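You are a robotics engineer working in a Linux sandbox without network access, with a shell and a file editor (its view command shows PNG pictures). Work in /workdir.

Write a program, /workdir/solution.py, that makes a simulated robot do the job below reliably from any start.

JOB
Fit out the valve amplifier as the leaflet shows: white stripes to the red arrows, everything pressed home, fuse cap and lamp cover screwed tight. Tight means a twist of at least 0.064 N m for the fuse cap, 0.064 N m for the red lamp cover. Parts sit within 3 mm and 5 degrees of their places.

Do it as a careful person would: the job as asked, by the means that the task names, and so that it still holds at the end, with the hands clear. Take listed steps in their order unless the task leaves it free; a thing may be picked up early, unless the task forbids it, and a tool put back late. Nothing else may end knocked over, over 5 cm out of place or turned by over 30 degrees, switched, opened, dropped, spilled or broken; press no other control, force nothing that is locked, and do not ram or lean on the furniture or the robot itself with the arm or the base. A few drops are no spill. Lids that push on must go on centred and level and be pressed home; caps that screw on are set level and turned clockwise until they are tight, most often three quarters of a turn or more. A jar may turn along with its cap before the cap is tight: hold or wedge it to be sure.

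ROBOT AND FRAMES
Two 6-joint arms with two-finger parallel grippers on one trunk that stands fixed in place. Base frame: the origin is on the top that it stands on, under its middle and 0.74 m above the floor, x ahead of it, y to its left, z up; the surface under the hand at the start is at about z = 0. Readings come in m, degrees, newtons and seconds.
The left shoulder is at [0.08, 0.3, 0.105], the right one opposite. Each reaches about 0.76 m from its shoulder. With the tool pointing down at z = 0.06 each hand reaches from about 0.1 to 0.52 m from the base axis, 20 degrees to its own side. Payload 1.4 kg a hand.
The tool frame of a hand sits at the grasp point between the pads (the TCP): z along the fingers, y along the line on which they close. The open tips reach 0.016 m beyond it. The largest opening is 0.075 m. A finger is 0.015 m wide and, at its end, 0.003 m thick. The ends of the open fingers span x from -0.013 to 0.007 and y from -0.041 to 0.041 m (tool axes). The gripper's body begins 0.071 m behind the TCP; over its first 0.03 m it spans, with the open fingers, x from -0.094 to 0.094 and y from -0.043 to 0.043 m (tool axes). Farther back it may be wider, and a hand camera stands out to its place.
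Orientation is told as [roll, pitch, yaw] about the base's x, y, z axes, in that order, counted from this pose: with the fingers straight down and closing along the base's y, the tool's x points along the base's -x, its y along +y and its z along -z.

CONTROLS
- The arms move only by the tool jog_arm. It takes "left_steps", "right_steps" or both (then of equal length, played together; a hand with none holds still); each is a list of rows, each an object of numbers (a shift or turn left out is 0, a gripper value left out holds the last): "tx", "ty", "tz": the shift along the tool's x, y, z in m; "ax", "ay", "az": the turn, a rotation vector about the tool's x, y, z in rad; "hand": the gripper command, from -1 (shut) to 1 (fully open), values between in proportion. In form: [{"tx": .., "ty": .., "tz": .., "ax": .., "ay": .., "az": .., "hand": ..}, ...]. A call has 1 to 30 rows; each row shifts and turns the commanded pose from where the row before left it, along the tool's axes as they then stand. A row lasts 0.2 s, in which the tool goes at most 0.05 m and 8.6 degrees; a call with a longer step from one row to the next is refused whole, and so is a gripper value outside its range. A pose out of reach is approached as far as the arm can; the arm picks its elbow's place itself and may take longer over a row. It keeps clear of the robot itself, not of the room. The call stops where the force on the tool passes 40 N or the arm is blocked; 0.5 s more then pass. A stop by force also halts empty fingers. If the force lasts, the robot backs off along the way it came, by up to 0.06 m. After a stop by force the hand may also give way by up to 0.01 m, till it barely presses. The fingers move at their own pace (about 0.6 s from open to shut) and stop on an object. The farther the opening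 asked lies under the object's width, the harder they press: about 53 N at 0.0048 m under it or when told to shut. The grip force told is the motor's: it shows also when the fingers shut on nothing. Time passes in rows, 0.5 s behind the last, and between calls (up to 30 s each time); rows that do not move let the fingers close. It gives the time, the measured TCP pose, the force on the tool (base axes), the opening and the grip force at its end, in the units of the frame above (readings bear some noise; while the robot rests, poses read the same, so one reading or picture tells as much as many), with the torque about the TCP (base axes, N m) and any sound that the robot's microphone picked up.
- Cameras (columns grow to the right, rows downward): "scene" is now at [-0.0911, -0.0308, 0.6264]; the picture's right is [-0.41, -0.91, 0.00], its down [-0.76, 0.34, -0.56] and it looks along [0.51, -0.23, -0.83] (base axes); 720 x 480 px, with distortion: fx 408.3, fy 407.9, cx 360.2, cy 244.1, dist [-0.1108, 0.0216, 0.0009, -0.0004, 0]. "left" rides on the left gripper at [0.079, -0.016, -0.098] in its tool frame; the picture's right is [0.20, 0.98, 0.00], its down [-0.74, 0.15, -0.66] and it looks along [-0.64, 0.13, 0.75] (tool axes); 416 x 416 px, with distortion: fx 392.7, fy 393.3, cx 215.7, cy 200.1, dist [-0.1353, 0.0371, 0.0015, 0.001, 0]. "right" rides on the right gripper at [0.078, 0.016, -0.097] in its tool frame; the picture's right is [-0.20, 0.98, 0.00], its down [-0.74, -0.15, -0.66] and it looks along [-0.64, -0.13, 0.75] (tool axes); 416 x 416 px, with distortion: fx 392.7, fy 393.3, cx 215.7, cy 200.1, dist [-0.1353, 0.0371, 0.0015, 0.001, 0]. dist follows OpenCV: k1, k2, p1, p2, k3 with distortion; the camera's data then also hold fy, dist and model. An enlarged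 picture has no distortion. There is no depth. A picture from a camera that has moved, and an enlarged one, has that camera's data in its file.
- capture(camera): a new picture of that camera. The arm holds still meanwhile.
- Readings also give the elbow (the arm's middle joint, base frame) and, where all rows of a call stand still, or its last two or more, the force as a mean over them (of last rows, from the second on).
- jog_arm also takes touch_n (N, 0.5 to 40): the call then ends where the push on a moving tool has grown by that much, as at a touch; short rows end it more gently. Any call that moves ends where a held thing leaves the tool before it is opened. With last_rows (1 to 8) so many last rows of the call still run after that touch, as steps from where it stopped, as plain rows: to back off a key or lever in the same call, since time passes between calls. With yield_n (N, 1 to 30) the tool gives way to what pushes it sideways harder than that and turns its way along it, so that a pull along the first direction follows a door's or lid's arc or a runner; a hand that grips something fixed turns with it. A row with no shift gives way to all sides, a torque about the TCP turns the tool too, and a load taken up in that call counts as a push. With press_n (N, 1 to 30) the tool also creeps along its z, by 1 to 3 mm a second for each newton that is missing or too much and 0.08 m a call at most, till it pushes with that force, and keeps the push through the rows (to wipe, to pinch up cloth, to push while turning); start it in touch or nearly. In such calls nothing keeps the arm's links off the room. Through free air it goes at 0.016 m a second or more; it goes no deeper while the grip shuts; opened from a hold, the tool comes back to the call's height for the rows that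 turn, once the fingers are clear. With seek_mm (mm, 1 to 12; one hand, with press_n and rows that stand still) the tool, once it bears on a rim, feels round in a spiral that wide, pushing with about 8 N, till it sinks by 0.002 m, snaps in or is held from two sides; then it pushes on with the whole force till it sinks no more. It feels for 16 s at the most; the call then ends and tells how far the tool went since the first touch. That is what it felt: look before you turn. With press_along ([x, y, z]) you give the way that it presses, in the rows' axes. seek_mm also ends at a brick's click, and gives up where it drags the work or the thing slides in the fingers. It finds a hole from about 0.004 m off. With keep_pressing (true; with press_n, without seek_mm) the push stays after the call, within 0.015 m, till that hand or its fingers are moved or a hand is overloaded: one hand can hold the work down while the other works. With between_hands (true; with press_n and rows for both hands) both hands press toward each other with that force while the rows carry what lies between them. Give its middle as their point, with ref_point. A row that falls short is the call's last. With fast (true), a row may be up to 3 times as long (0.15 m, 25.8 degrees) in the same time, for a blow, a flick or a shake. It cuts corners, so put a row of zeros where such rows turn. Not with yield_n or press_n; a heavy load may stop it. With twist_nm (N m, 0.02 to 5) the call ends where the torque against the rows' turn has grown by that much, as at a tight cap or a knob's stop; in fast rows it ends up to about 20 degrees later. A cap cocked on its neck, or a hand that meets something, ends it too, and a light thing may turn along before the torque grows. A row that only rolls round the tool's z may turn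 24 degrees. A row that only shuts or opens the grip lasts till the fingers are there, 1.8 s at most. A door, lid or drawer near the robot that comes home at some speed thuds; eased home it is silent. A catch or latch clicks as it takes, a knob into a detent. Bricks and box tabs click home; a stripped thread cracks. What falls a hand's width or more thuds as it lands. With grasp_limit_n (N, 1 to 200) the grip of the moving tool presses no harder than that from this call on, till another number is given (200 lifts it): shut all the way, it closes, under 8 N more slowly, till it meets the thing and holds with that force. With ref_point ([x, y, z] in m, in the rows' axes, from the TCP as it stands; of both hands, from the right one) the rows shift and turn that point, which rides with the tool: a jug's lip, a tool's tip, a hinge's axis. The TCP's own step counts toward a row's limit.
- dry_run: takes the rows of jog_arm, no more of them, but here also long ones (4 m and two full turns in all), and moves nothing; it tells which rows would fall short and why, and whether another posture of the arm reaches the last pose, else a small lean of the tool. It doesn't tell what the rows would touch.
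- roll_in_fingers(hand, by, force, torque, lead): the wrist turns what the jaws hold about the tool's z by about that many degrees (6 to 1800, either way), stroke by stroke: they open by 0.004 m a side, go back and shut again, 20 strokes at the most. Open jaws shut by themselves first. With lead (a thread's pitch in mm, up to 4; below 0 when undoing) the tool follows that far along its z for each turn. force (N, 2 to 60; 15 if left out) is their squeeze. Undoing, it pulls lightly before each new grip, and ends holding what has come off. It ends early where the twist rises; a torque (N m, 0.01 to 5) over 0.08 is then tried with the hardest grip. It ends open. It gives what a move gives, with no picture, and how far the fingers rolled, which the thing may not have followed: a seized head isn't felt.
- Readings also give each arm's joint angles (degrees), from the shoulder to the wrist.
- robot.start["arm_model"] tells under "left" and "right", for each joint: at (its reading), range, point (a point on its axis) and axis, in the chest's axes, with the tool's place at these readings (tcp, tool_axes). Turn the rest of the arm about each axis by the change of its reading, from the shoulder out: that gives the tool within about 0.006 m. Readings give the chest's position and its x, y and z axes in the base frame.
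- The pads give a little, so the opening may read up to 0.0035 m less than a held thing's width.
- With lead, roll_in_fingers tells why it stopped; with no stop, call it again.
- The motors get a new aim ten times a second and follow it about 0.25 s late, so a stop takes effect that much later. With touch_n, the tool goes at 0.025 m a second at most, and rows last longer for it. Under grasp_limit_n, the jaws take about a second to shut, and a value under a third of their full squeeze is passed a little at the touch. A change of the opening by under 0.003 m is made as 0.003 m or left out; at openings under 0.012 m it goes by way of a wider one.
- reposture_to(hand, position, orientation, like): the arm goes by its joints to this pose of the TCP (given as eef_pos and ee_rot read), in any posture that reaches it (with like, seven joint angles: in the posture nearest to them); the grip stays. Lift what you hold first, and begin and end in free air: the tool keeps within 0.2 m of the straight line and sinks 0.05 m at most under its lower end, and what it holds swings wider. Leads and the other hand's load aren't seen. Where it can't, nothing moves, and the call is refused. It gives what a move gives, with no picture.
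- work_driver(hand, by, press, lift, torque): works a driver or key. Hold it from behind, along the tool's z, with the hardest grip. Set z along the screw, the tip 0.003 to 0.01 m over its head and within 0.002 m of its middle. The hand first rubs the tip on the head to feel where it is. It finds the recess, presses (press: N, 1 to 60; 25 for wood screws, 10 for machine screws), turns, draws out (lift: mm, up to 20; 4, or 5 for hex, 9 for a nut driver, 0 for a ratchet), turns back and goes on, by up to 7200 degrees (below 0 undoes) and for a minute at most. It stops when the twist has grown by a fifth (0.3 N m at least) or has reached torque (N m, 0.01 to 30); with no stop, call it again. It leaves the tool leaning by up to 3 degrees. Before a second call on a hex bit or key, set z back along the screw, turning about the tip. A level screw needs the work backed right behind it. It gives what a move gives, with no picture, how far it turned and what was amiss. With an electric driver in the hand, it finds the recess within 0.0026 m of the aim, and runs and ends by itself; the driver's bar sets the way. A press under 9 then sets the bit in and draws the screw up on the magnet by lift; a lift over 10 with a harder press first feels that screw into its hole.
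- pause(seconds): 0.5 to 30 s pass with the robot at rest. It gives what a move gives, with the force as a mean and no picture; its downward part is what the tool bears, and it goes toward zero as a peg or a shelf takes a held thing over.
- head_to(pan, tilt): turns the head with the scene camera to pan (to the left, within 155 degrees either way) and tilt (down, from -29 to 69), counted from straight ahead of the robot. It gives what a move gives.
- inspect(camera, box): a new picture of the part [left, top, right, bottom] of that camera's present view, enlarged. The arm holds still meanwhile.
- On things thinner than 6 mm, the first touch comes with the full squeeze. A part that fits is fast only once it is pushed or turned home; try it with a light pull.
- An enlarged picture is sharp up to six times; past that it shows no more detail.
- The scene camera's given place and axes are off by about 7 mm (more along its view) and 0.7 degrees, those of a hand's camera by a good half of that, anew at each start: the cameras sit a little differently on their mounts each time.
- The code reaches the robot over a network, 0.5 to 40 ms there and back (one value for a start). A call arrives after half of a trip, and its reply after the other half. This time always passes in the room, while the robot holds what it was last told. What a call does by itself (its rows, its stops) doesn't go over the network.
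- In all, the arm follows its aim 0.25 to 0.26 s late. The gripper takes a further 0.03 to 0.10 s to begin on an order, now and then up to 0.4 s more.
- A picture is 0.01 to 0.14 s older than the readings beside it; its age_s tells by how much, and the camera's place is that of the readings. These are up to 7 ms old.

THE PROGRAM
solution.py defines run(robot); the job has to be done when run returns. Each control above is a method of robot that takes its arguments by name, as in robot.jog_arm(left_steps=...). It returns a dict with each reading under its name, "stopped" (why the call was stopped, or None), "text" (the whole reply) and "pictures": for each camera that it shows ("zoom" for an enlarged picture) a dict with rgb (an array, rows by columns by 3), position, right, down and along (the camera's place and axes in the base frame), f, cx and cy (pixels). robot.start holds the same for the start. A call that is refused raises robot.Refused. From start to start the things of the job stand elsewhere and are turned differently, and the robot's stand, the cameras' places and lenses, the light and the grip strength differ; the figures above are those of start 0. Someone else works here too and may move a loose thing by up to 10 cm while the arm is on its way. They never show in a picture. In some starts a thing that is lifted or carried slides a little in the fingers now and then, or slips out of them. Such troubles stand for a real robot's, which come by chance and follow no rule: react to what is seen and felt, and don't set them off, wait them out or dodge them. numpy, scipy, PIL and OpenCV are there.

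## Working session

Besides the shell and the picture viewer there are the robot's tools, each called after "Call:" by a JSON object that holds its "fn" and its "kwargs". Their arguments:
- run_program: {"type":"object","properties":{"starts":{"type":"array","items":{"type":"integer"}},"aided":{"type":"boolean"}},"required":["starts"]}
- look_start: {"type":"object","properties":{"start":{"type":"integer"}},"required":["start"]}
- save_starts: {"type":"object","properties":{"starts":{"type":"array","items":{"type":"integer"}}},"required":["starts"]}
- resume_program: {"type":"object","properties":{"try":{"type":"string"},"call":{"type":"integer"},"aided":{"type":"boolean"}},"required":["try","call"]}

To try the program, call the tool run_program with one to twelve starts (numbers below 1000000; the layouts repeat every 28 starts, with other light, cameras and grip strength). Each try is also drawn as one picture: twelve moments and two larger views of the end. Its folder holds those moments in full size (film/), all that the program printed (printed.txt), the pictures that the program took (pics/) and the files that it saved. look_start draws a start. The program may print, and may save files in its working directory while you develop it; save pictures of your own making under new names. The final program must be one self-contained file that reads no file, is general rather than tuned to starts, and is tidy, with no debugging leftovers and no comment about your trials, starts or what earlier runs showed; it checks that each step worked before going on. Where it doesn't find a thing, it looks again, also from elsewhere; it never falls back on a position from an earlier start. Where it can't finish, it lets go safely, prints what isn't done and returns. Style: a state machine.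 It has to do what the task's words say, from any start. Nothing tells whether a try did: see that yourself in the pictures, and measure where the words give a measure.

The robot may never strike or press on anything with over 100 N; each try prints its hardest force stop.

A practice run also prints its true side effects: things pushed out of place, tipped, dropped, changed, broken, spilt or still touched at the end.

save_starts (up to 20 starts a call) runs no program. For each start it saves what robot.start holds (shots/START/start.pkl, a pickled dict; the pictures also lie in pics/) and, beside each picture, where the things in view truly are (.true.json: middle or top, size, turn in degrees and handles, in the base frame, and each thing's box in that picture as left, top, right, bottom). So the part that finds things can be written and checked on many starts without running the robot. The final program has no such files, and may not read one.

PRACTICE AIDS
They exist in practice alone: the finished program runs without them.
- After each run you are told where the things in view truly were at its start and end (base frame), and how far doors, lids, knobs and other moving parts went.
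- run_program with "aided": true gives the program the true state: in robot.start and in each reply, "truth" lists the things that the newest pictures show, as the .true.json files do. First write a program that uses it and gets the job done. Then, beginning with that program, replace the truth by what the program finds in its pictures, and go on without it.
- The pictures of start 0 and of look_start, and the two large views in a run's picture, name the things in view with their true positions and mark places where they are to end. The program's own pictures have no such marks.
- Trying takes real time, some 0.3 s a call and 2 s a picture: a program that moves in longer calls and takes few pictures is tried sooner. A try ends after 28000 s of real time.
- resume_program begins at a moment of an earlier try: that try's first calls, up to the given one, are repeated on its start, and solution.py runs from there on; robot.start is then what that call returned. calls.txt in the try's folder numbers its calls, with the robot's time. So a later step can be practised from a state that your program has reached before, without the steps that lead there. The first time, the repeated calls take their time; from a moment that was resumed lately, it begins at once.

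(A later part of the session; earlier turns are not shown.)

```bash
cd /workdir; cat src/10_geometry.py src/20_calibration.py
```

```text
"""Fits out the valve amplifier in the order of its leaflet."""
import functools
import itertools
from dataclasses import dataclass, field

import cv2
import numpy as np
from scipy.ndimage import minimum_filter1d
from scipy.sparse.csgraph import dijkstra
from scipy.spatial import ConvexHull
from scipy.spatial.transform import Rotation

# ----------------------------------------------------------------------------
# Geometry and kinematics (metres and radians; poses are 4 x 4 matrices)
# ----------------------------------------------------------------------------

DEG = np.pi / 180
UP = np.array([0.0, 0.0, 1.0])
TOOL_DOWN = np.diag([-1.0, 1.0, -1.0])
SIDES = {"left": 1, "right": -1}
JOINT_LOW = np.array([-148, -88, 2, -88, 2, -118]) * DEG
JOINT_HIGH = np.array([173, 118, 175, 88, 178, 118]) * DEG
SHOULDER_OFFSET, UPPER_ARM, FOREARM, WRIST_DROP = 0.02, 0.264, (0.245, 0.0, 0.06), 0.074
WRIST_TO_TCP = np.array([-0.044, 0.0, -0.1663])


class Trouble(Exception):
    """A step has not worked."""


def axis_turn(axis, angle):
    """Rotation matrices about the x, y or z axis (0, 1, 2) for one angle or an array of them."""
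    angle = np.asarray(angle, float)
    i, j = (axis + 1) % 3, (axis + 2) % 3
    turn = np.zeros(angle.shape + (3, 3))
    turn[..., axis, axis] = 1
    turn[..., i, i] = turn[..., j, j] = np.cos(angle)
    turn[..., j, i] = np.sin(angle)
    turn[..., i, j] = -turn[..., j, i]
    return turn


def pose(turn=np.eye(3), place=(0.0, 0.0, 0.0)):
    turn, place = np.asarray(turn), np.asarray(place)
    result = np.zeros(np.broadcast_shapes(turn.shape[:-2], place.shape[:-1]) + (4, 4))
    result[..., :3, :3], result[..., :3, 3], result[..., 3, 3] = turn, place, 1
    return result


def flat_pose(x, y, yaw, z=0.0):
    return pose(axis_turn(2, yaw), (x, y, z))


def inverse(frame):
    back = np.swapaxes(frame[..., :3, :3], -1, -2)
    return pose(back, -(back @ frame[..., :3, 3:])[..., 0])


def apply(frame, points):
    return np.asarray(points, float) @ np.swapaxes(frame[..., :3, :3], -1, -2) + (
        frame[..., None, :3, 3] if frame.ndim > 2 else frame[:3, 3])


def shifted(frame, shift):
    result = np.array(frame)
    result[..., :3, 3] += shift
    return result


def from_step(step):
    """The pose made by a shift and a rotation vector."""
    return pose(cv2.Rodrigues(np.asarray(step[3:], float))[0], step[:3])


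def step_between(start, end):
    """Shift and rotation vector from one pose to another, in the axes of the first."""
    change = inverse(start) @ end
    return np.concatenate([change[..., :3, 3], Rotation.from_matrix(change[..., :3, :3]).as_rotvec()], -1)


def unit(vector):
    return vector / np.maximum(np.linalg.norm(vector, axis=-1, keepdims=True), 1e-12)


def wrap(angle):
    return (angle + np.pi) % (2 * np.pi) - np.pi


def heading(vector):
    return np.arctan2(vector[..., 1], vector[..., 0])


def along_axis(axis, place, hint=UP):
    """A pose whose z is the axis and whose x lies toward the hint."""
    z = unit(np.asarray(axis, float))
    if abs(z @ unit(np.asarray(hint, float))) > 0.99:
        hint = np.eye(3)[np.argmin(abs(z))]
    x = unit(hint - z * (z @ hint))
    return pose(np.column_stack([x, np.cross(z, x), z]), place)


def arm_root(side):
    return np.array([0.06, 0.3 * SIDES[side], 0.105])


def link_frames(side, joints):
    """Frames of the upper arm, forearm, wrist, wrist's end and tool."""
    sign, q = SIDES[side], np.moveaxis(np.asarray(joints), -1, 0)
    turn = axis_turn(2, -sign * q[0])
    place = arm_root(side) + turn[..., 0] * SHOULDER_OFFSET
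    frames = []
    for bend, link in ((q[1], (0, 0, UPPER_ARM)), (q[2] - np.pi / 2, FOREARM), (q[3] - np.pi / 2, (0, 0, -WRIST_DROP))):
        turn = turn @ axis_turn(1, bend)
        frames.append(pose(turn, place))
        place = place + turn @ np.array(link)
    turn = turn @ axis_turn(0, sign * (q[4] - np.pi / 2))
    frames.append(pose(turn, place))
    turn = turn @ axis_turn(2, sign * q[5])
    return frames + [pose(turn @ TOOL_DOWN, place + turn @ WRIST_TO_TCP)]


def tool_pose(side, joints):
    return link_frames(side, joints)[-1]


def joints_for(side, tool):
    """Elbow-up joint angles for tool poses; not a number where the arm is too short."""
    sign, turn = SIDES[side], tool[..., :3, :3] @ TOOL_DOWN
    wrist = tool[..., :3, 3] - turn @ WRIST_TO_TCP - arm_root(side)
    swing = heading(wrist)
    rest = axis_turn(2, -swing) @ turn
    pitch = np.arctan2(rest[..., 0, 2], rest[..., 2, 2])
    out = np.hypot(wrist[..., 0], wrist[..., 1]) - SHOULDER_OFFSET + WRIST_DROP * np.sin(pitch)
    up = wrist[..., 2] + WRIST_DROP * np.cos(pitch)
    fore = np.linalg.norm(FOREARM)
    cosine = (out ** 2 + up ** 2 - UPPER_ARM ** 2 - fore ** 2) / (2 * UPPER_ARM * fore)
    bend = np.arccos(np.where(abs(cosine) <= 1, cosine, np.nan))
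    shoulder = np.arctan2(out, up) - np.arctan2(fore * np.sin(bend), UPPER_ARM + fore * cosine)
    elbow = bend + np.arctan2(FOREARM[2], FOREARM[0])
    return np.stack([-sign * swing, shoulder, elbow, pitch + np.pi - shoulder - elbow,
                     np.pi / 2 - sign * np.arcsin(np.clip(rest[..., 1, 2], -1, 1)),
                     sign * np.arctan2(rest[..., 1, 0], rest[..., 1, 1])], -1)


def wrist_room(joints):
    """How far the wrist is from coming over the first joint's axis, where the arm loses its way."""
    q = np.moveaxis(np.asarray(joints), -1, 0)
    return (SHOULDER_OFFSET + UPPER_ARM * np.sin(q[1]) + FOREARM[0] * np.sin(q[1] + q[2]) - FOREARM[2] * np.cos(q[1] + q[2])
            + WRIST_DROP * np.sin(q[1] + q[2] + q[3]) - 0.04)


def joint_margin(joints):
    """How far a posture is from the joints' ends and from the stretched or sideways-locked arm."""
    low = np.maximum(JOINT_LOW, np.array([-148, -88, 30, -88, 12, -118]) * DEG)
    high = np.minimum(JOINT_HIGH, np.array([173, 118, 175, 88, 168, 118]) * DEG)
    return np.nan_to_num(np.minimum(joints - low, high - joints).min(-1), nan=-1.0)


def gravity_torques(side, joints):
    """Rough torque of the arm's own weight about each joint."""
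    upper, fore, wrist, end, tool = link_frames(side, joints)
    places = [frame[:3, 3] for frame in (upper, fore, wrist, end)]
    masses = [(1.3, (places[0] + places[1]) / 2), (1.0, (places[1] + places[2]) / 2),
              (0.8, (places[2] + places[3]) / 2), (0.75, places[3] + 0.07 * tool[:3, 2])]
    axes = [upper[:3, 1]] * 3 + [end[:3, 0] * SIDES[side]]
    torques = np.zeros(6)
    for k, (place, axis) in enumerate(zip(places, axes)):
        lever = sum(mass * (centre - place) for mass, centre in masses[k:])
        torques[k + 1] = 9.81 * (lever[0] * axis[1] - lever[1] * axis[0])
    return torques


def slopes(function, point, size=1e-5):
    """Value and Jacobian of a function, by differences."""
    value = function(point)
    return value, np.stack([(function(point + size * e) - value) / size for e in np.eye(len(point))], -1)


# ----------------------------------------------------------------------------
# Pictures, and the calibration of arms and cameras against the chassis
# ----------------------------------------------------------------------------

DECK_Z, SOCKET_Z = 0.0555, 0.059
FRONT_SOCKETS = [(-0.002, y) for y in (0.136, 0.074, 0.012, -0.062, -0.124)]
BACK_SOCKETS = [(0.062, y) for y in (0.096, 0.034, -0.032)]
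SHAFTS = [(-0.0635, y) for y in (0.150, 0.098, 0.046, -0.006)]
PIN_HOLES = [(0.00875 * np.cos(a), 0.00875 * np.sin(a)) for a in np.arange(22.5, 360, 45) * DEG]
DIAL_DOTS = [(0.017 * np.cos(a), 0.017 * np.sin(a)) for a in np.arange(-120, 121, 30) * DEG]


class Picture:
    """A picture with its lens and the best known pose of its camera."""

    def __init__(self, camera, data):
        self.camera, self.rgb = camera, np.asarray(data["rgb"])
        self.size = np.array(self.rgb.shape[1::-1])
        self.focal = np.array([data["f"], data.get("fy", data["f"])])
        self.centre = np.array([data["cx"], data["cy"]])
        self.distortion = np.asarray(data.get("dist", np.zeros(5)), float)
        left, _, right = np.linalg.svd(np.column_stack([data["right"], data["down"], data["along"]]))
        self.told = pose(left @ right, data["position"])
        self.frame = self.told

    def project(self, points, frame=None):
        """Pixels of points; far outside of the picture for points that the camera cannot see."""
        frame = self.frame if frame is None else frame
        local = (np.asarray(points) - frame[:3, 3]) @ frame[:3, :3]
        depth = np.maximum(local[..., 2], 1e-4)
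        x, y = local[..., 0] / depth, local[..., 1] / depth
        square = x * x + y * y
        if self.distortion.any():
            k1, k2, p1, p2 = self.distortion[:4]
            gain = 1 + np.minimum(square, 2.5) * (k1 + k2 * np.minimum(square, 2.5))
            x, y = (x * gain + 2 * p1 * x * y + p2 * (square + 2 * x * x),
                    y * gain + 2 * p2 * x * y + p1 * (square + 2 * y * y))
        pixels = np.stack([x, y], -1) * self.focal + self.centre
        return np.where(((local[..., 2] > 0.01) & (square < 3))[..., None], pixels, -1e4)

    def rays(self, pixels):
        lens = np.array([[self.focal[0], 0, self.centre[0]], [0, self.focal[1], self.centre[1]], [0, 0, 1]])
        flat = cv2.undistortPointsIter(np.reshape(pixels, (-1, 1, 2)).astype(float), lens, self.distortion,
                                       None, None, (cv2.TERM_CRITERIA_COUNT, 20, 0))[:, 0]
        return np.column_stack([flat, np.ones(len(flat))]) @ self.frame[:3, :3].T

    def on_level(self, pixels, z):
        rays = self.rays(pixels)
        return self.frame[:3, 3] + rays * (z - self.frame[2, 3]) / rays[:, 2:]

    def holds(self, pixels, border=1):
        return np.all((pixels >= border) & (pixels <= self.size - 1 - border), -1)

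    def scale_at(self, point):
        """Metres for each pixel at that point."""
        return np.linalg.norm(point - self.frame[:3, 3], axis=-1) / self.focal[0]


def sample(image, pixels):
    """Image values at an array of pixels, interpolated."""
    flat = pixels.reshape(-1, 2).astype(np.float32)
    width = 1024
    padded = np.resize(flat, (-(-len(flat) // width) * width, 2)).reshape(-1, width, 2)
    values = cv2.remap(image, padded, None, cv2.INTER_LINEAR, borderMode=cv2.BORDER_REPLICATE)
    return values.reshape((-1,) + image.shape[2:])[:len(flat)].reshape(pixels.shape[:-1] + image.shape[2:])


def level_grid(x_range, y_range, z, step):
    x, y = np.meshgrid(np.arange(*x_range, step), np.arange(*y_range, step), indexing="ij")
    return np.stack([x, y, np.full(x.shape, z)], -1)


def peak_of(scores):
    """Best score and its place between the cells, or None where that lies on the border."""
    i, j = np.unravel_index(np.argmax(scores), scores.shape)
    if not (0 < i < scores.shape[0] - 1 and 0 < j < scores.shape[1] - 1):
        return None
    place = []
    for k, (a, b, c) in ((i, scores[i - 1:i + 2, j]), (j, scores[i, j - 1:j + 2])):
        place.append(k + 0.5 * (a - c) / min(a - 2 * b + c, -1e-9))
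    return scores[i, j], np.array(place)


def pattern(half, step, ground, discs):
    """A square drawing of discs, each given as x, y, radius and shade."""
    cells = np.arange(-round(half / step), round(half / step) + 1) * step
    drawing = np.full((len(cells), len(cells)), ground, np.float32)
    for x, y, radius, shade in discs:
        cover = np.clip((radius - np.hypot(cells[:, None] - x, cells - y)) / (1.5 * step) + 0.5, 0, 1)
        drawing += (cover * (shade - drawing)).astype(np.float32)
    return drawing


def find_pattern(picture, grey, frame, centre, drawing, step, reach, least):
    """The pixel at which a flat pattern shows that is expected round a point of the frame."""
    cells = np.arange(-(len(drawing) // 2 + round(reach / step)), len(drawing) // 2 + round(reach / step) + 1) * step
    grid = np.stack(np.broadcast_arrays(cells[:, None], cells, 0.0), -1) + centre
    pixels = picture.project(apply(frame, grid))
    patch = sample(grey, pixels)
    found = peak_of(cv2.matchTemplate(patch, drawing, cv2.TM_CCOEFF_NORMED))
    if found is None or found[0] < least or patch.std() < 6:
        return None
    pixel = picture.project(apply(frame, centre + np.append(found[1] - round(reach / step), 0) * step))
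    return pixel if picture.holds(pixel, 0.6 * step * len(drawing) / 2 / picture.scale_at(apply(frame, centre))) else None


def chassis_marks(picture, chassis, reach=None):
    """Points of the chassis and their pixels: whole sockets and dials within a reach, else single holes and dots."""
    grey = picture.rgb.min(2).astype(np.float32)
    if reach:
        step = 0.0006
        socket = pattern(0.019, step, 0.5, [(0, 0, 0.0158, 1), (0, 0, 0.0042, 0), (-0.004, 0, 0.002, 0)]
                         + [(x, y, 0.0014, 0.1) for x, y in PIN_HOLES])
        dial = cv2.GaussianBlur(pattern(0.019, step, 0, [(x, y, 0.0014, 1) for x, y in DIAL_DOTS]), (0, 0), 1)
        wanted = [((x, y, SOCKET_Z), socket, 0.7) for x, y in FRONT_SOCKETS + BACK_SOCKETS]
        wanted += [((x, y, DECK_Z), dial, 0.45) for x, y in SHAFTS]
    else:
        step, reach = 0.0003, 0.0018
        hole = cv2.GaussianBlur(pattern(0.0027, step, 1, [(0, 0, 0.0014, 0)]), (0, 0), 1)
        dot = cv2.GaussianBlur(pattern(0.003, step, 0, [(0, 0, 0.001, 1)]), (0, 0), 1.3)
        wanted = [((x + u, y + v, SOCKET_Z), hole, 0.8) for x, y in FRONT_SOCKETS + BACK_SOCKETS for u, v in PIN_HOLES]
        wanted += [((x + u, y + v, DECK_Z), dot, 0.8) for x, y in SHAFTS for u, v in DIAL_DOTS]
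    points, pixels = [], []
    for centre, drawing, least in wanted:
        place = apply(chassis, centre)
        if unit(picture.frame[:3, 3] - place)[2] > 0.2 and picture.holds(picture.project(place), 0):
            pixel = find_pattern(picture, grey, chassis, np.array(centre), drawing, step, reach, least)
            if pixel is not None:
                points.append(centre)
                pixels.append(pixel)
    return np.reshape(points, (-1, 3)), np.reshape(pixels, (-1, 2))


class Calibration:
    """A Kalman filter over the chassis' pose, the cameras' mounts and the errors of the joints.

    Each camera also has a passing error that is forgotten as its joints move on, so that
    the latest look at the chassis counts most while the arm stays near that posture.
    """

    PASSING = {"scene": np.array([3e-4] * 3 + [0.03 * DEG] * 3), "arm": np.array([0.1, 0.06, 0.06, 0.12, 0.14, 0.1]) * DEG}
    MOUNT_SPREAD = [0.003, 0.003, 0.008] + [0.35 * DEG] * 3

    def __init__(self, start):
        blocks = {"chassis": ([0, 0, 0], [0.02, 0.02, 0.05]),
                  "scene mount": ([0] * 6, [0.005, 0.005, 0.015] + [0.6 * DEG] * 3),
                  "scene passing": ([0] * 6, self.PASSING["scene"])}
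        self.nominal_mount, self.joints, self.play = {}, {}, {}
        for side in SIDES:
            blocks[side + " mount"] = ([0] * 6, self.MOUNT_SPREAD)
            blocks[side + " zero"] = ([0] * 6, np.array([0.7, 0.7, 0.7, 1.5, 1.5, 2.5]) * DEG)
            blocks[side + " flex"] = (np.array([0, 0.03, 0.03, 0.3, 0.3, 0]) * DEG, np.array([0, 0.05, 0.05, 0.3, 0.3, 0]) * DEG)
            blocks[side + " play"] = (np.array([0.12, 0.03, 0.02, 0.02, 0.05, 0.04]) * DEG,
                                      np.array([0.06, 0.02, 0.02, 0.04, 0.05, 0.05]) * DEG)
            blocks[side + " sag"] = (np.array([0, 0, 0, 0.11, 0.15, 0]) * DEG, np.array([0, 0, 0, 0.1, 0.1, 0]) * DEG)
            blocks[side + " passing"] = ([0] * 6, self.PASSING["arm"])
            tool = read_tool(start, side)
            self.nominal_mount[side] = inverse(tool) @ Picture(side, start["pictures"][side]).told
            self.joints[side], self.play[side] = joints_for(side, tool), np.zeros(6)
        ends = np.cumsum([len(mean) for mean, _ in blocks.values()])
        self.at = {name: np.arange(end - len(blocks[name][0]), end) for name, end in zip(blocks, ends)}
        self.state = np.concatenate([mean for mean, _ in blocks.values()]).astype(float)
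        self.covariance = np.diag(np.concatenate([spread for _, spread in blocks.values()]) ** 2 + 1e-14)

    @property
    def chassis(self):
        return flat_pose(*self.state[self.at["chassis"]])

    def forget(self, block, kept, spread):
        index = self.at[block]
        self.state[index] *= kept
        gain = np.ones(len(self.state))
        gain[index] = kept
        self.covariance *= np.outer(gain, gain)
        self.covariance[index, index] += (1 - np.square(kept)) * np.square(spread)

    def place_chassis(self, x, y, yaw):
        self.forget("chassis", 0.0, [0.015, 0.015, 0.04])
        self.state[self.at["chassis"]] = x, y, yaw

    def head_moved(self):
        self.forget("scene passing", 0.0, self.PASSING["scene"])

    def arm_moved(self, side, joints):
        change = joints - self.joints[side]
        self.joints[side] = joints
        self.play[side] = np.clip(self.play[side] - change / (0.15 * DEG), -1, 1)
        self.forget(side + " passing", np.exp(-abs(change) / (12 * DEG)), self.PASSING["arm"])

    def joint_errors(self, side, torques, state=None):
        state = self.state if state is None else state
        zero, flex, play, sag, passing = (state[self.at[f"{side} {name}"]] for name in ("zero", "flex", "play", "sag", "passing"))
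        return zero + flex * torques + play * self.play[side] + sag * np.tanh(torques / 0.1) + passing

    def true_joints(self, side, read):
        return read + self.joint_errors(side, gravity_torques(side, read))

    def read_joints(self, side, true):
        rough = true - self.joint_errors(side, gravity_torques(side, true))
        return true - self.joint_errors(side, gravity_torques(side, rough))

    def mount(self, side, state=None):
        state = self.state if state is None else state
        return self.nominal_mount[side] @ from_step(state[self.at[side + " mount"]])

    def camera_model(self, picture):
        """The camera's true pose as a function of the filter's state."""
        side = picture.camera
        if side == "scene":
            return lambda state: picture.told @ from_step(state[self.at["scene mount"]] + state[self.at["scene passing"]])
        read = joints_for(side, picture.told @ inverse(self.nominal_mount[side]))
        torques = gravity_torques(side, read)
        return lambda state: tool_pose(side, read + self.joint_errors(side, torques, state)) @ self.mount(side, state)

    def locate(self, picture):
        picture.frame = self.camera_model(picture)(self.state)

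    def fitted(self, picture, points, pixels, noise):
        """State, covariance and pixel misses after taking in where points of the chassis show."""
        camera = self.camera_model(picture)
        used = np.concatenate([index for name, index in self.at.items() if name.startswith((picture.camera, "chassis"))])
        state, weights = self.state.copy(), np.ones(len(points))

        def seen_from(values):
            trial = state.copy()
            trial[used] = values
            return inverse(flat_pose(*trial[self.at["chassis"]])) @ camera(trial)

        for turn in range(4):
            frame = seen_from(state[used])
            if turn < 2:
                moves = np.zeros((6, len(state)))
                moves[:, used] = step_between(frame, np.array([seen_from(state[used] + 1e-5 * e) for e in np.eye(len(used))])).T / 1e-5
            expected, pixel_slopes = slopes(lambda step: picture.project(points, frame @ from_step(step)), np.zeros(6))
            misses = np.linalg.norm(pixels - expected, axis=1)
            if turn:
                weights = 1 / (1 + (misses / (2.5 * noise)) ** 2) ** 2
            scale = (np.sqrt(weights) / noise)[:, None]
            rows, triangle = np.linalg.qr((pixel_slopes * scale[..., None]).reshape(-1, 6))
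            measure = triangle @ moves
            gain = np.linalg.solve(measure @ self.covariance @ measure.T + np.eye(len(measure)), measure @ self.covariance).T
            state = self.state + gain @ (rows.T @ ((pixels - expected) * scale).ravel() + measure @ (state - self.state))
        covariance = self.covariance - gain @ measure @ self.covariance
        return state, (covariance + covariance.T) / 2, misses

    def take_in(self, picture, reach=None):
        """Refines the calibration from a picture of the chassis; returns how many marks agree."""
        self.locate(picture)
        chassis, count = self.chassis, 0
        scale = picture.scale_at(chassis[:3, 3] + UP * DECK_Z)
        for search in ([reach, 0.004] if reach else []):
            points, pixels = chassis_marks(picture, chassis, search)
            if len(points) < 2:
                break
            state = self.fitted(picture, points, pixels, max(0.0008 / scale, 0.5))[0]
            picture.frame, chassis = self.camera_model(picture)(state), flat_pose(*state[self.at["chassis"]])
        points, pixels = chassis_marks(picture, chassis)
        if len(points) >= 5:
            noise = max(0.00015 / scale, 0.35)
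            state, covariance, misses = self.fitted(picture, points, pixels, noise)
            count = int(np.sum(misses < 2.5 * noise))
            if count >= max(5, 0.6 * len(points)):
                self.state, self.covariance = state, covariance
            else:
                count = 0
        self.locate(picture)
        return count


def read_tool(reply, side):
    turn = Rotation.from_euler("xyz", reply[side + "_ee_rot"], degrees=True).as_matrix()
    return pose(turn @ TOOL_DOWN, reply[side + "_eef_pos"])


def find_chassis(picture):
    """The chassis' x, y and yaw from its eight white sockets in a wide picture, or None."""
    step = 0.003
    grid = level_grid((0.0, 0.8), (-0.8, 0.8), SOCKET_Z, step)
    pixels = picture.project(grid)
    grey = sample(picture.rgb.min(2).astype(np.float32), pixels) * picture.holds(pixels)
    socket = pattern(0.024, step, 0.5, [(0, 0, 0.0158, 1), (0, 0, 0.005, 0.4)])
    match = cv2.matchTemplate(np.pad(grey.astype(np.float32), len(socket) // 2), socket, cv2.TM_CCOEFF_NORMED)
    match = cv2.dilate(np.clip(np.nan_to_num(match), 0, 1), np.ones((2, 2))) ** 2
    best = (0.0, None)
    for yaw in np.arange(-45, 45.1, 1.5) * DEG:
        offsets = np.round(np.array(FRONT_SOCKETS + BACK_SOCKETS) @ axis_turn(2, yaw)[:2, :2].T / step).astype(int)
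        total = sum(np.roll(match, -offset, (0, 1)) for offset in offsets)
        cell = np.unravel_index(np.argmax(total), total.shape)
        best = max(best, (total[cell], (*grid[cell][:2], yaw)), key=lambda entry: entry[0])
    return best[1] if best[0] > 2.5 else None
```

```bash
cd /workdir; cat src/30_rig.py src/40_space.py
```

```text
# ----------------------------------------------------------------------------
# The robot, moved in true (calibrated) poses
# ----------------------------------------------------------------------------

FULL_OPENING = 0.075
ROW_SECONDS = 0.2
ROW_KEYS = ("tx", "ty", "tz", "ax", "ay", "az")


def straight_poses(start, end, count):
    """Evenly spaced poses after the start, up to the end."""
    step = step_between(start, end)
    shares = np.arange(1, count + 1)[:, None] / count
    return start @ pose(Rotation.from_rotvec(shares * step[3:]).as_matrix(), shares * step[:3])


class Rig:
    """The arms, the head and the cameras."""

    def __init__(self, robot):
        self.robot, self.reply = robot, robot.start
        self.calibration = Calibration(robot.start)
        self.commanded = {side: read_tool(robot.start, side) for side in SIDES}
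        self.lenses = {name: Picture(name, data) for name, data in robot.start["pictures"].items()}
        self.aim = {side: FULL_OPENING for side in SIDES}

    def call(self, control, **arguments):
        try:
            reply = getattr(self.robot, control)(**arguments)
        except self.robot.Refused as refusal:
            raise Trouble(f"{control} was refused: {refusal}") from None
        if "left_eef_pos" in reply:
            self.reply = reply
            for side in SIDES:
                self.calibration.arm_moved(side, self.read_joints(side))
        return reply

    def read_joints(self, side):
        joints = joints_for(side, read_tool(self.reply, side))
        told = np.array(self.reply[side + "_joint angles"])[[0, 1, 3, 4, 5, 6]] * DEG
        return joints if np.all(abs(joints - told) < 1 * DEG) else told

    def joints(self, side):
        return self.calibration.true_joints(side, self.read_joints(side))

    def tool(self, side):
        return tool_pose(side, self.joints(side))

    def width(self, side):
        return self.reply[side + "_width"]

    def force(self, side):
        return np.array(self.reply[side + "_contact_force"])

    # Looking

    def turn_head(self, point):
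        offset = point - self.lenses["scene"].told[:3, 3]
        tilt = np.arctan2(-offset[2], np.hypot(offset[0], offset[1]))
        self.call("head_to", pan=float(np.clip(heading(offset) / DEG, -150, 150)), tilt=float(np.clip(tilt / DEG, -25, 68)))
        self.calibration.head_moved()
        return self.look("scene")

    def look(self, camera):
        picture = Picture(camera, self.call("capture", camera=camera)["pictures"][camera])
        self.calibration.locate(picture)
        self.lenses[camera] = picture
        return picture

    def lens(self, camera):
        """The camera as it stands now, for telling where things will show."""
        lens = self.lenses[camera]
        view = Picture.__new__(Picture)
        view.__dict__.update(lens.__dict__)
        if camera != "scene":
            view.told = read_tool(self.reply, camera) @ self.calibration.nominal_mount[camera]
        self.calibration.locate(view)
        return view

    def look_closely(self, camera, points, border=0.01):
        """An enlarged picture of these points, or None if they are out of view."""
        lens, points = self.lens(camera), np.reshape(points, (-1, 3))
        pixels = lens.project(points)
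        if pixels.min() < -2000 or not lens.holds(pixels.mean(0), 4):
            return None
        half = (np.ptp(pixels, axis=0) / 2 + border / lens.scale_at(points.mean(0)))
        half = np.maximum(half, lens.size / 12)
        middle = (pixels.min(0) + pixels.max(0)) / 2
        low, high = np.maximum(middle - half, 0), np.minimum(middle + half, lens.size - 1)
        if np.all(high - low > 0.8 * lens.size):
            return self.look(camera)
        reply = self.call("inspect", camera=camera, box=[int(round(v)) for v in (*low, *high)])
        picture = Picture(camera, reply["pictures"]["zoom"])
        self.calibration.locate(picture)
        return picture

    # Moving

    def jog(self, side, joints, opening=None, **options):
        """Runs through true postures, one for each row; returns the last reply."""
        joints = np.reshape(joints, (-1, 6))
        anchors = np.unique(np.r_[np.arange(0, len(joints), 5), len(joints) - 1])
        errors = np.array([joints[k] - self.calibration.read_joints(side, joints[k]) for k in anchors])
        errors = np.column_stack([np.interp(np.arange(len(joints)), anchors, column) for column in errors.T])
        poses = tool_pose(side, np.clip(joints - errors, JOINT_LOW, JOINT_HIGH))
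        steps = step_between(np.concatenate([self.commanded[side][None], poses[:-1]]), poses)
        rows = [dict(zip(ROW_KEYS, map(float, step))) for step in steps]
        if opening is not None:
            rows[0]["hand"] = self.grip_command(side, opening)
        for first in range(0, len(rows), 30):
            reply = self.call("jog_arm", **{side + "_steps": rows[first:first + 30]}, **options)
            if reply["stopped"] or "out of reach" in reply["text"]:
                self.relax(side)
                raise Trouble(f"the {side} arm did not get through its move: {reply['stopped'] or 'out of reach'}")
        self.commanded[side] = poses[-1]
        return reply

    def relax(self, side):
        """Makes the pose in which the arm stands its commanded one."""
        self.call("reposture_to", hand=side, position=self.reply[side + "_eef_pos"], orientation=self.reply[side + "_ee_rot"])
        self.commanded[side] = read_tool(self.reply, side)

    def grip_command(self, side, opening):
        self.aim[side] = float(np.clip(opening, 0, FULL_OPENING))
        return 2 * self.aim[side] / FULL_OPENING - 1

    def glide(self, side, target, speed=0.1, opening=None, **options):
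        """Moves the tool in a straight line, easing off at the end."""
        start = self.tool(side)
        step = step_between(start, target)
        count = max(1, int(np.ceil(max(np.linalg.norm(step[:3]) / (speed * ROW_SECONDS), np.linalg.norm(step[3:]) / (6 * DEG)))))
        joints = joints_for(side, straight_poses(start, target, count))
        if np.isnan(joints).any():
            raise Trouble("a pose is out of reach")
        return self.jog(side, joints, opening, **options)

    def settle(self, side, target, tolerance=0.0006, point=(0, 0, 0), tries=4):
        """Corrects the soft arm until a point of the tool is where the target has it; returns the miss."""
        for attempt in range(tries + 1):
            tool = self.tool(side)
            miss = np.linalg.norm(apply(tool, point) - apply(target, point))
            twist = np.linalg.norm(step_between(tool, target)[3:])
            if (miss < tolerance and twist < 0.8 * DEG) or attempt == tries:
                return miss
            self.commanded[side] = read_tool(self.reply, side)
            if self.glide(side, target)["stopped"]:
                raise Trouble("the hand met something")

    def stay(self, side, count=1, opening=None, **options):
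        """Rows that leave the tool where it is, for the fingers or for pressing."""
        rows = [{"tz": 0.0} for _ in range(count)]
        if opening is not None:
            rows[0]["hand"] = self.grip_command(side, opening)
        reply = self.call("jog_arm", **{side + "_steps": rows}, **options)
        if reply["stopped"] or "press_n" in options:
            self.commanded[side] = read_tool(reply, side)
        return reply


# ----------------------------------------------------------------------------
# Obstacles, the arm's own shape, and routes between postures
# ----------------------------------------------------------------------------

FAR = 0.06
TIP_Z, FINGER_EDGE_X = 0.016, 0.007


@dataclass
class Solid:
    """A box, or a cylinder round its z, given by the pose of its middle and its half sizes."""

    frame: np.ndarray
    half: np.ndarray
    is_round: bool = False

    def distance(self, points):
        local = abs((points - self.frame[:3, 3]) @ self.frame[:3, :3])
        if self.is_round:
            beyond = np.stack([np.hypot(local[..., 0], local[..., 1]), local[..., 2]], -1) - self.half[1:]
        else:
            beyond = local - self.half
        return np.linalg.norm(np.maximum(beyond, 0), axis=-1) + np.minimum(beyond.max(-1), 0)

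    def corners(self):
        if self.is_round:
            outline = [(np.cos(a), np.sin(a), z) for a in np.arange(16) * np.pi / 8 for z in (-1, 1)]
        else:
            outline = list(itertools.product((-1, 1), repeat=3))
        return apply(self.frame, outline * self.half)


def box(frame, low, high):
    return Solid(frame @ pose(place=np.add(low, high) / 2), np.subtract(high, low) / 2)


def cylinder(frame, radius, bottom, top, centre=(0.0, 0.0)):
    return Solid(frame @ pose(place=(*centre, (bottom + top) / 2)), np.array([radius, radius, (top - bottom) / 2]), True)


def rod(start, end, radius):
    return cylinder(along_axis(np.subtract(end, start), start), radius, 0, np.linalg.norm(np.subtract(end, start)))


def gaps(solids, centres, radii, floor=True):
    """The least distance, up to FAR, between the solids and each set of spheres."""
    flat, radii = centres.reshape(-1, 3), np.broadcast_to(radii, centres.shape[:-1]).ravel()
    least = np.minimum(flat[:, 2] - radii, FAR) if floor else np.full(len(flat), FAR)
    x, y, z = np.ascontiguousarray(flat.T)
    low, high, reach = flat.min(0), flat.max(0), radii + FAR
    for solid in solids:
        middle, extent = solid.frame[:3, 3], abs(solid.frame[:3, :3]) @ solid.half
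        if np.all((middle + extent + 2 * FAR > low) & (middle - extent - 2 * FAR < high)):
            near = np.flatnonzero((abs(x - middle[0]) < extent[0] + reach) & (abs(y - middle[1]) < extent[1] + reach)
                                  & (abs(z - middle[2]) < extent[2] + reach))
            least[near] = np.minimum(least[near], solid.distance(flat[near]) - radii[near])
    return least.reshape(centres.shape[:-1]).min(-1)


def finger_back(z):
    """How far the finger's slanted edge reaches along the tool's x."""
    return np.interp(z, (-0.058, -0.04, TIP_Z), (-0.095, -0.058, -0.007))


def finger_thickness(z):
    return np.interp(z, (-0.058, -0.02, TIP_Z), (0.028, 0.012, 0.003))


def hand_spheres(side, opening):
    """Spheres (x, y, z, radius) that fill the hand, in the tool's frame."""
    spheres = []
    for z in (0.0145, 0.008, 0.0, -0.01, -0.022, -0.036, -0.052):
        thickness = finger_thickness(z)
        radius = min(thickness / 2, 0.006)
        for x in np.linspace(FINGER_EDGE_X - radius, finger_back(z) + radius, 2 if z > 0 else 3 if z > -0.03 else 4):
            for out in {radius, thickness - radius}:
                spheres += [(x, sign * (opening / 2 + out), z, radius) for sign in (-1, 1)]
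    spheres += [(x, y, -0.076, 0.016) for x in (-0.084, -0.059, -0.034, -0.009) for y in (-0.031, 0, 0.031)]
    spheres += [(-0.044, 0, z, 0.032) for z in (-0.11, -0.145)] + [(-0.085, 0, -0.102, 0.018)]
    spheres += [(x, -0.016 * SIDES[side] * (x + 0.02) / 0.1, -0.122, 0.01) for x in (0.0, 0.025, 0.05)]
    return np.array(spheres + [(0.085, -0.016 * SIDES[side], -0.109, 0.022)])


LINK_SPHERES = [np.array(spheres) for spheres in (
    [(0, 0, 0.18, 0.048), (0, 0, UPPER_ARM, 0.06)],
    [(0.03, 0, 0.05, 0.058)] + [(x, 0, 0.06, 0.042) for x in (0.09, 0.15, 0.2)],
    [(0, 0, 0, 0.045), (0.05, 0, -0.02, 0.04), (0.06, 0, -0.065, 0.045), (0, 0, -WRIST_DROP, 0.036)])]


def arm_spheres(side, joints, on_tool):
    """Centres and radii of the spheres of the arm's links and of those that ride on the tool."""
    frames = link_frames(side, np.reshape(joints, (-1, 6)))
    sets = LINK_SPHERES + [on_tool]
    centres = [apply(frame, spheres[:, :3]) for frame, spheres in zip(frames[:3] + frames[-1:], sets)]
    return np.concatenate(centres, -2), np.concatenate(sets)[:, 3]


def arm_solids(side, joints):
    """The arm and its hand, without the fingers."""
    upper, fore, wrist, _, tool = link_frames(side, joints)
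    lens = (0.085, -0.016 * SIDES[side], -0.109)
    return [rod(upper[:3, 3], fore[:3, 3], 0.045), rod(apply(fore, (-0.06, 0, 0.03)), apply(fore, (0.07, 0, 0.03)), 0.065),
            rod(apply(fore, (0, 0, 0.06)), wrist[:3, 3], 0.045), box(wrist, (-0.045, -0.045, -0.11), (0.105, 0.045, 0.045)),
            box(tool, (-0.1, -0.047, -0.095), (0.008, 0.047, -0.058)), cylinder(tool, 0.033, -0.17, -0.09, (-0.044, 0)),
            rod(apply(tool, (-0.02, 0, -0.122)), apply(tool, lens), 0.009), box(tool @ pose(place=lens), [-0.02] * 3, [0.02] * 3)]


def finger_corners(tool, opening):
    """The corner points of each of the two fingers."""
    corners = np.array([(x, opening / 2 + out, z) for z in (TIP_Z, -0.04, -0.058)
                        for x, out in ((FINGER_EDGE_X, 0), (FINGER_EDGE_X, finger_thickness(z)), (finger_back(z), 0))])
    return [apply(tool, corners * (1, sign, 1)) for sign in (-1, 1)]


class Screens:
    """Convex bodies, given by their corners, that hide what is behind them."""

    def __init__(self, bodies):
        self.planes = [np.unique(ConvexHull(corners).equations.round(7), axis=0) for corners in bodies]

    def hide(self, eye, points):
        rays = np.reshape(points, (-1, 3)) - eye
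        hidden = np.zeros(len(rays), bool)
        for planes in self.planes:
            start, slope = planes[:, :3] @ eye + planes[:, 3], rays @ planes[:, :3].T
            if start.max() > 0 and not np.any((start > 0) & (start + slope.min(0) > 0)):
                reach = -start / np.where(abs(slope) < 1e-12, 1e-12, slope)
                hidden |= np.where(slope < 0, reach, 0).max(1) < np.where(slope >= 0, reach, 1).min(1).clip(max=0.995)
        return hidden.reshape(np.shape(points)[:-1])


def trunk_solids():
    return [cylinder(pose(), 0.052, 0, 0.03), rod((0, 0, 0), (-0.01, 0, 0.2), 0.03), rod((0, 0, 0.15), (-0.11, 0, 0.66), 0.035)] + [
        cylinder(pose(), 0.047, 0, 0.14, arm_root(side)[:2]) for side in SIDES]


def sweep(start, end):
    """The size of a joint move, roughly in rows at the plain pace."""
    return np.max(abs(end - start) / (np.array([6, 6, 6.5, 8, 8, 8]) * DEG), axis=-1)


class Router:
    """Finds routes for one arm, with what rides on its tool, among solids."""

    ROOM = 0.022

    def __init__(self, side, solids, on_tool):
        self.side, self.solids, self.on_tool = side, solids, on_tool

    def gaps(self, joints):
        return np.minimum(gaps(self.solids, *arm_spheres(self.side, joints, self.on_tool)), wrist_room(joints))

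    def ways_out(self, joints):
        """Postures above this one and nearer to the shoulder."""
        tool = tool_pose(self.side, joints)
        inward = unit((arm_root(self.side) - tool[:3, 3]) * (1, 1, 0))
        shifts = [UP * up + inward * back for up, back in ((0.03, 0), (0.07, 0), (0.12, 0), (0.07, 0.04), (0.13, 0.06), (0.19, 0.1))]
        found = joints_for(self.side, np.array([shifted(tool, shift) for shift in shifts + [-0.06 * tool[:3, 2]]]))
        raised = [joints - np.array([0, bend, 0, 0, 0, 0]) * DEG for bend in (8, 18, 32)]
        folded = [np.r_[joints[0], np.array([-20, 100, 60, 90]) * DEG, joints[5]]]
        found = np.concatenate([found[~np.isnan(found).any(1)], raised, folded])
        return np.clip(found, JOINT_LOW, JOINT_HIGH)

    def route(self, start, goal):
        """Postures from the start to the goal, joined by free straight joint moves."""
        ends = np.array([start, goal])
        end_gaps, end_places = self.gaps(ends) - 0.0015, tool_pose(self.side, ends)[:, :3, 3]

        def is_free(first, second):
            joints = np.linspace(first, second, 2 + int(4 * sweep(first, second)))
            away = np.linalg.norm(tool_pose(self.side, joints)[:, None, :3, 3] - end_places, axis=-1)
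            return np.all(self.gaps(joints) >= np.minimum(self.ROOM, (end_gaps + 0.2 * np.maximum(away - 0.02, 0)).min(1)))

        if is_free(start, goal):
            return ends
        nodes = np.concatenate([ends, self.ways_out(start), self.ways_out(goal)])
        chance = np.random.default_rng(0)
        blocked = np.zeros((2, 2), bool)
        for _ in range(4):
            blocked = np.pad(blocked, (0, len(nodes) - len(blocked)))
            lengths, checked = sweep(nodes[:, None], nodes) + 1, set()
            for _ in range(120):
                length, before = dijkstra(np.where(blocked, 0, lengths), indices=0, return_predecessors=True)
                if np.isinf(length[1]):
                    break
                chain = [1]
                while chain[-1]:
                    chain.append(before[chain[-1]])
                for edge in zip(chain, chain[1:]):
                    if edge not in checked and not is_free(*nodes[list(edge)]):
                        blocked[edge] = blocked[edge[::-1]] = True
                        break
                    checked.add(edge)
                else:
                    return nodes[chain[::-1]]
            more = np.clip(nodes[chance.integers(len(nodes), size=60)] + chance.normal(0, 14 * DEG, (60, 6)), JOINT_LOW, JOINT_HIGH)
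            nodes = np.concatenate([nodes, more[np.argsort(-self.gaps(more), kind="stable")[:12]]])
        raise Trouble("no free route")

    def rows(self, route):
        """A posture for each row: quick in open space, slow near things, round corners and at both ends."""
        rows = []
        for first, second in zip(route, route[1:]):
            joints = np.linspace(first, second, 3 + int(4 * sweep(first, second)))
            tools = tool_pose(self.side, joints)
            steps = step_between(tools[:-1], tools[1:])
            pace = np.interp(minimum_filter1d(self.gaps(joints), 5)[1:], (0.005, 0.025, FAR), (0.45, 1.0, 2.0))
            times = np.maximum(np.linalg.norm(steps[:, :3], axis=1) / 0.047, np.linalg.norm(steps[:, 3:], axis=1) / (9 * DEG))
            done = np.cumsum(times) - times / 2
            pace = np.minimum(pace, np.sqrt(0.25 + 1.2 * np.minimum(done, times.sum() - done)))
            clock = np.r_[0, np.cumsum(np.maximum(times / pace, 1e-6))]
            ticks = np.linspace(0, clock[-1], 1 + int(np.ceil(clock[-1])))[1:]
            rows += list(first + np.interp(ticks, clock, np.linspace(0, 1, len(clock)))[:, None] * (second - first))
        return np.array(rows)
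```

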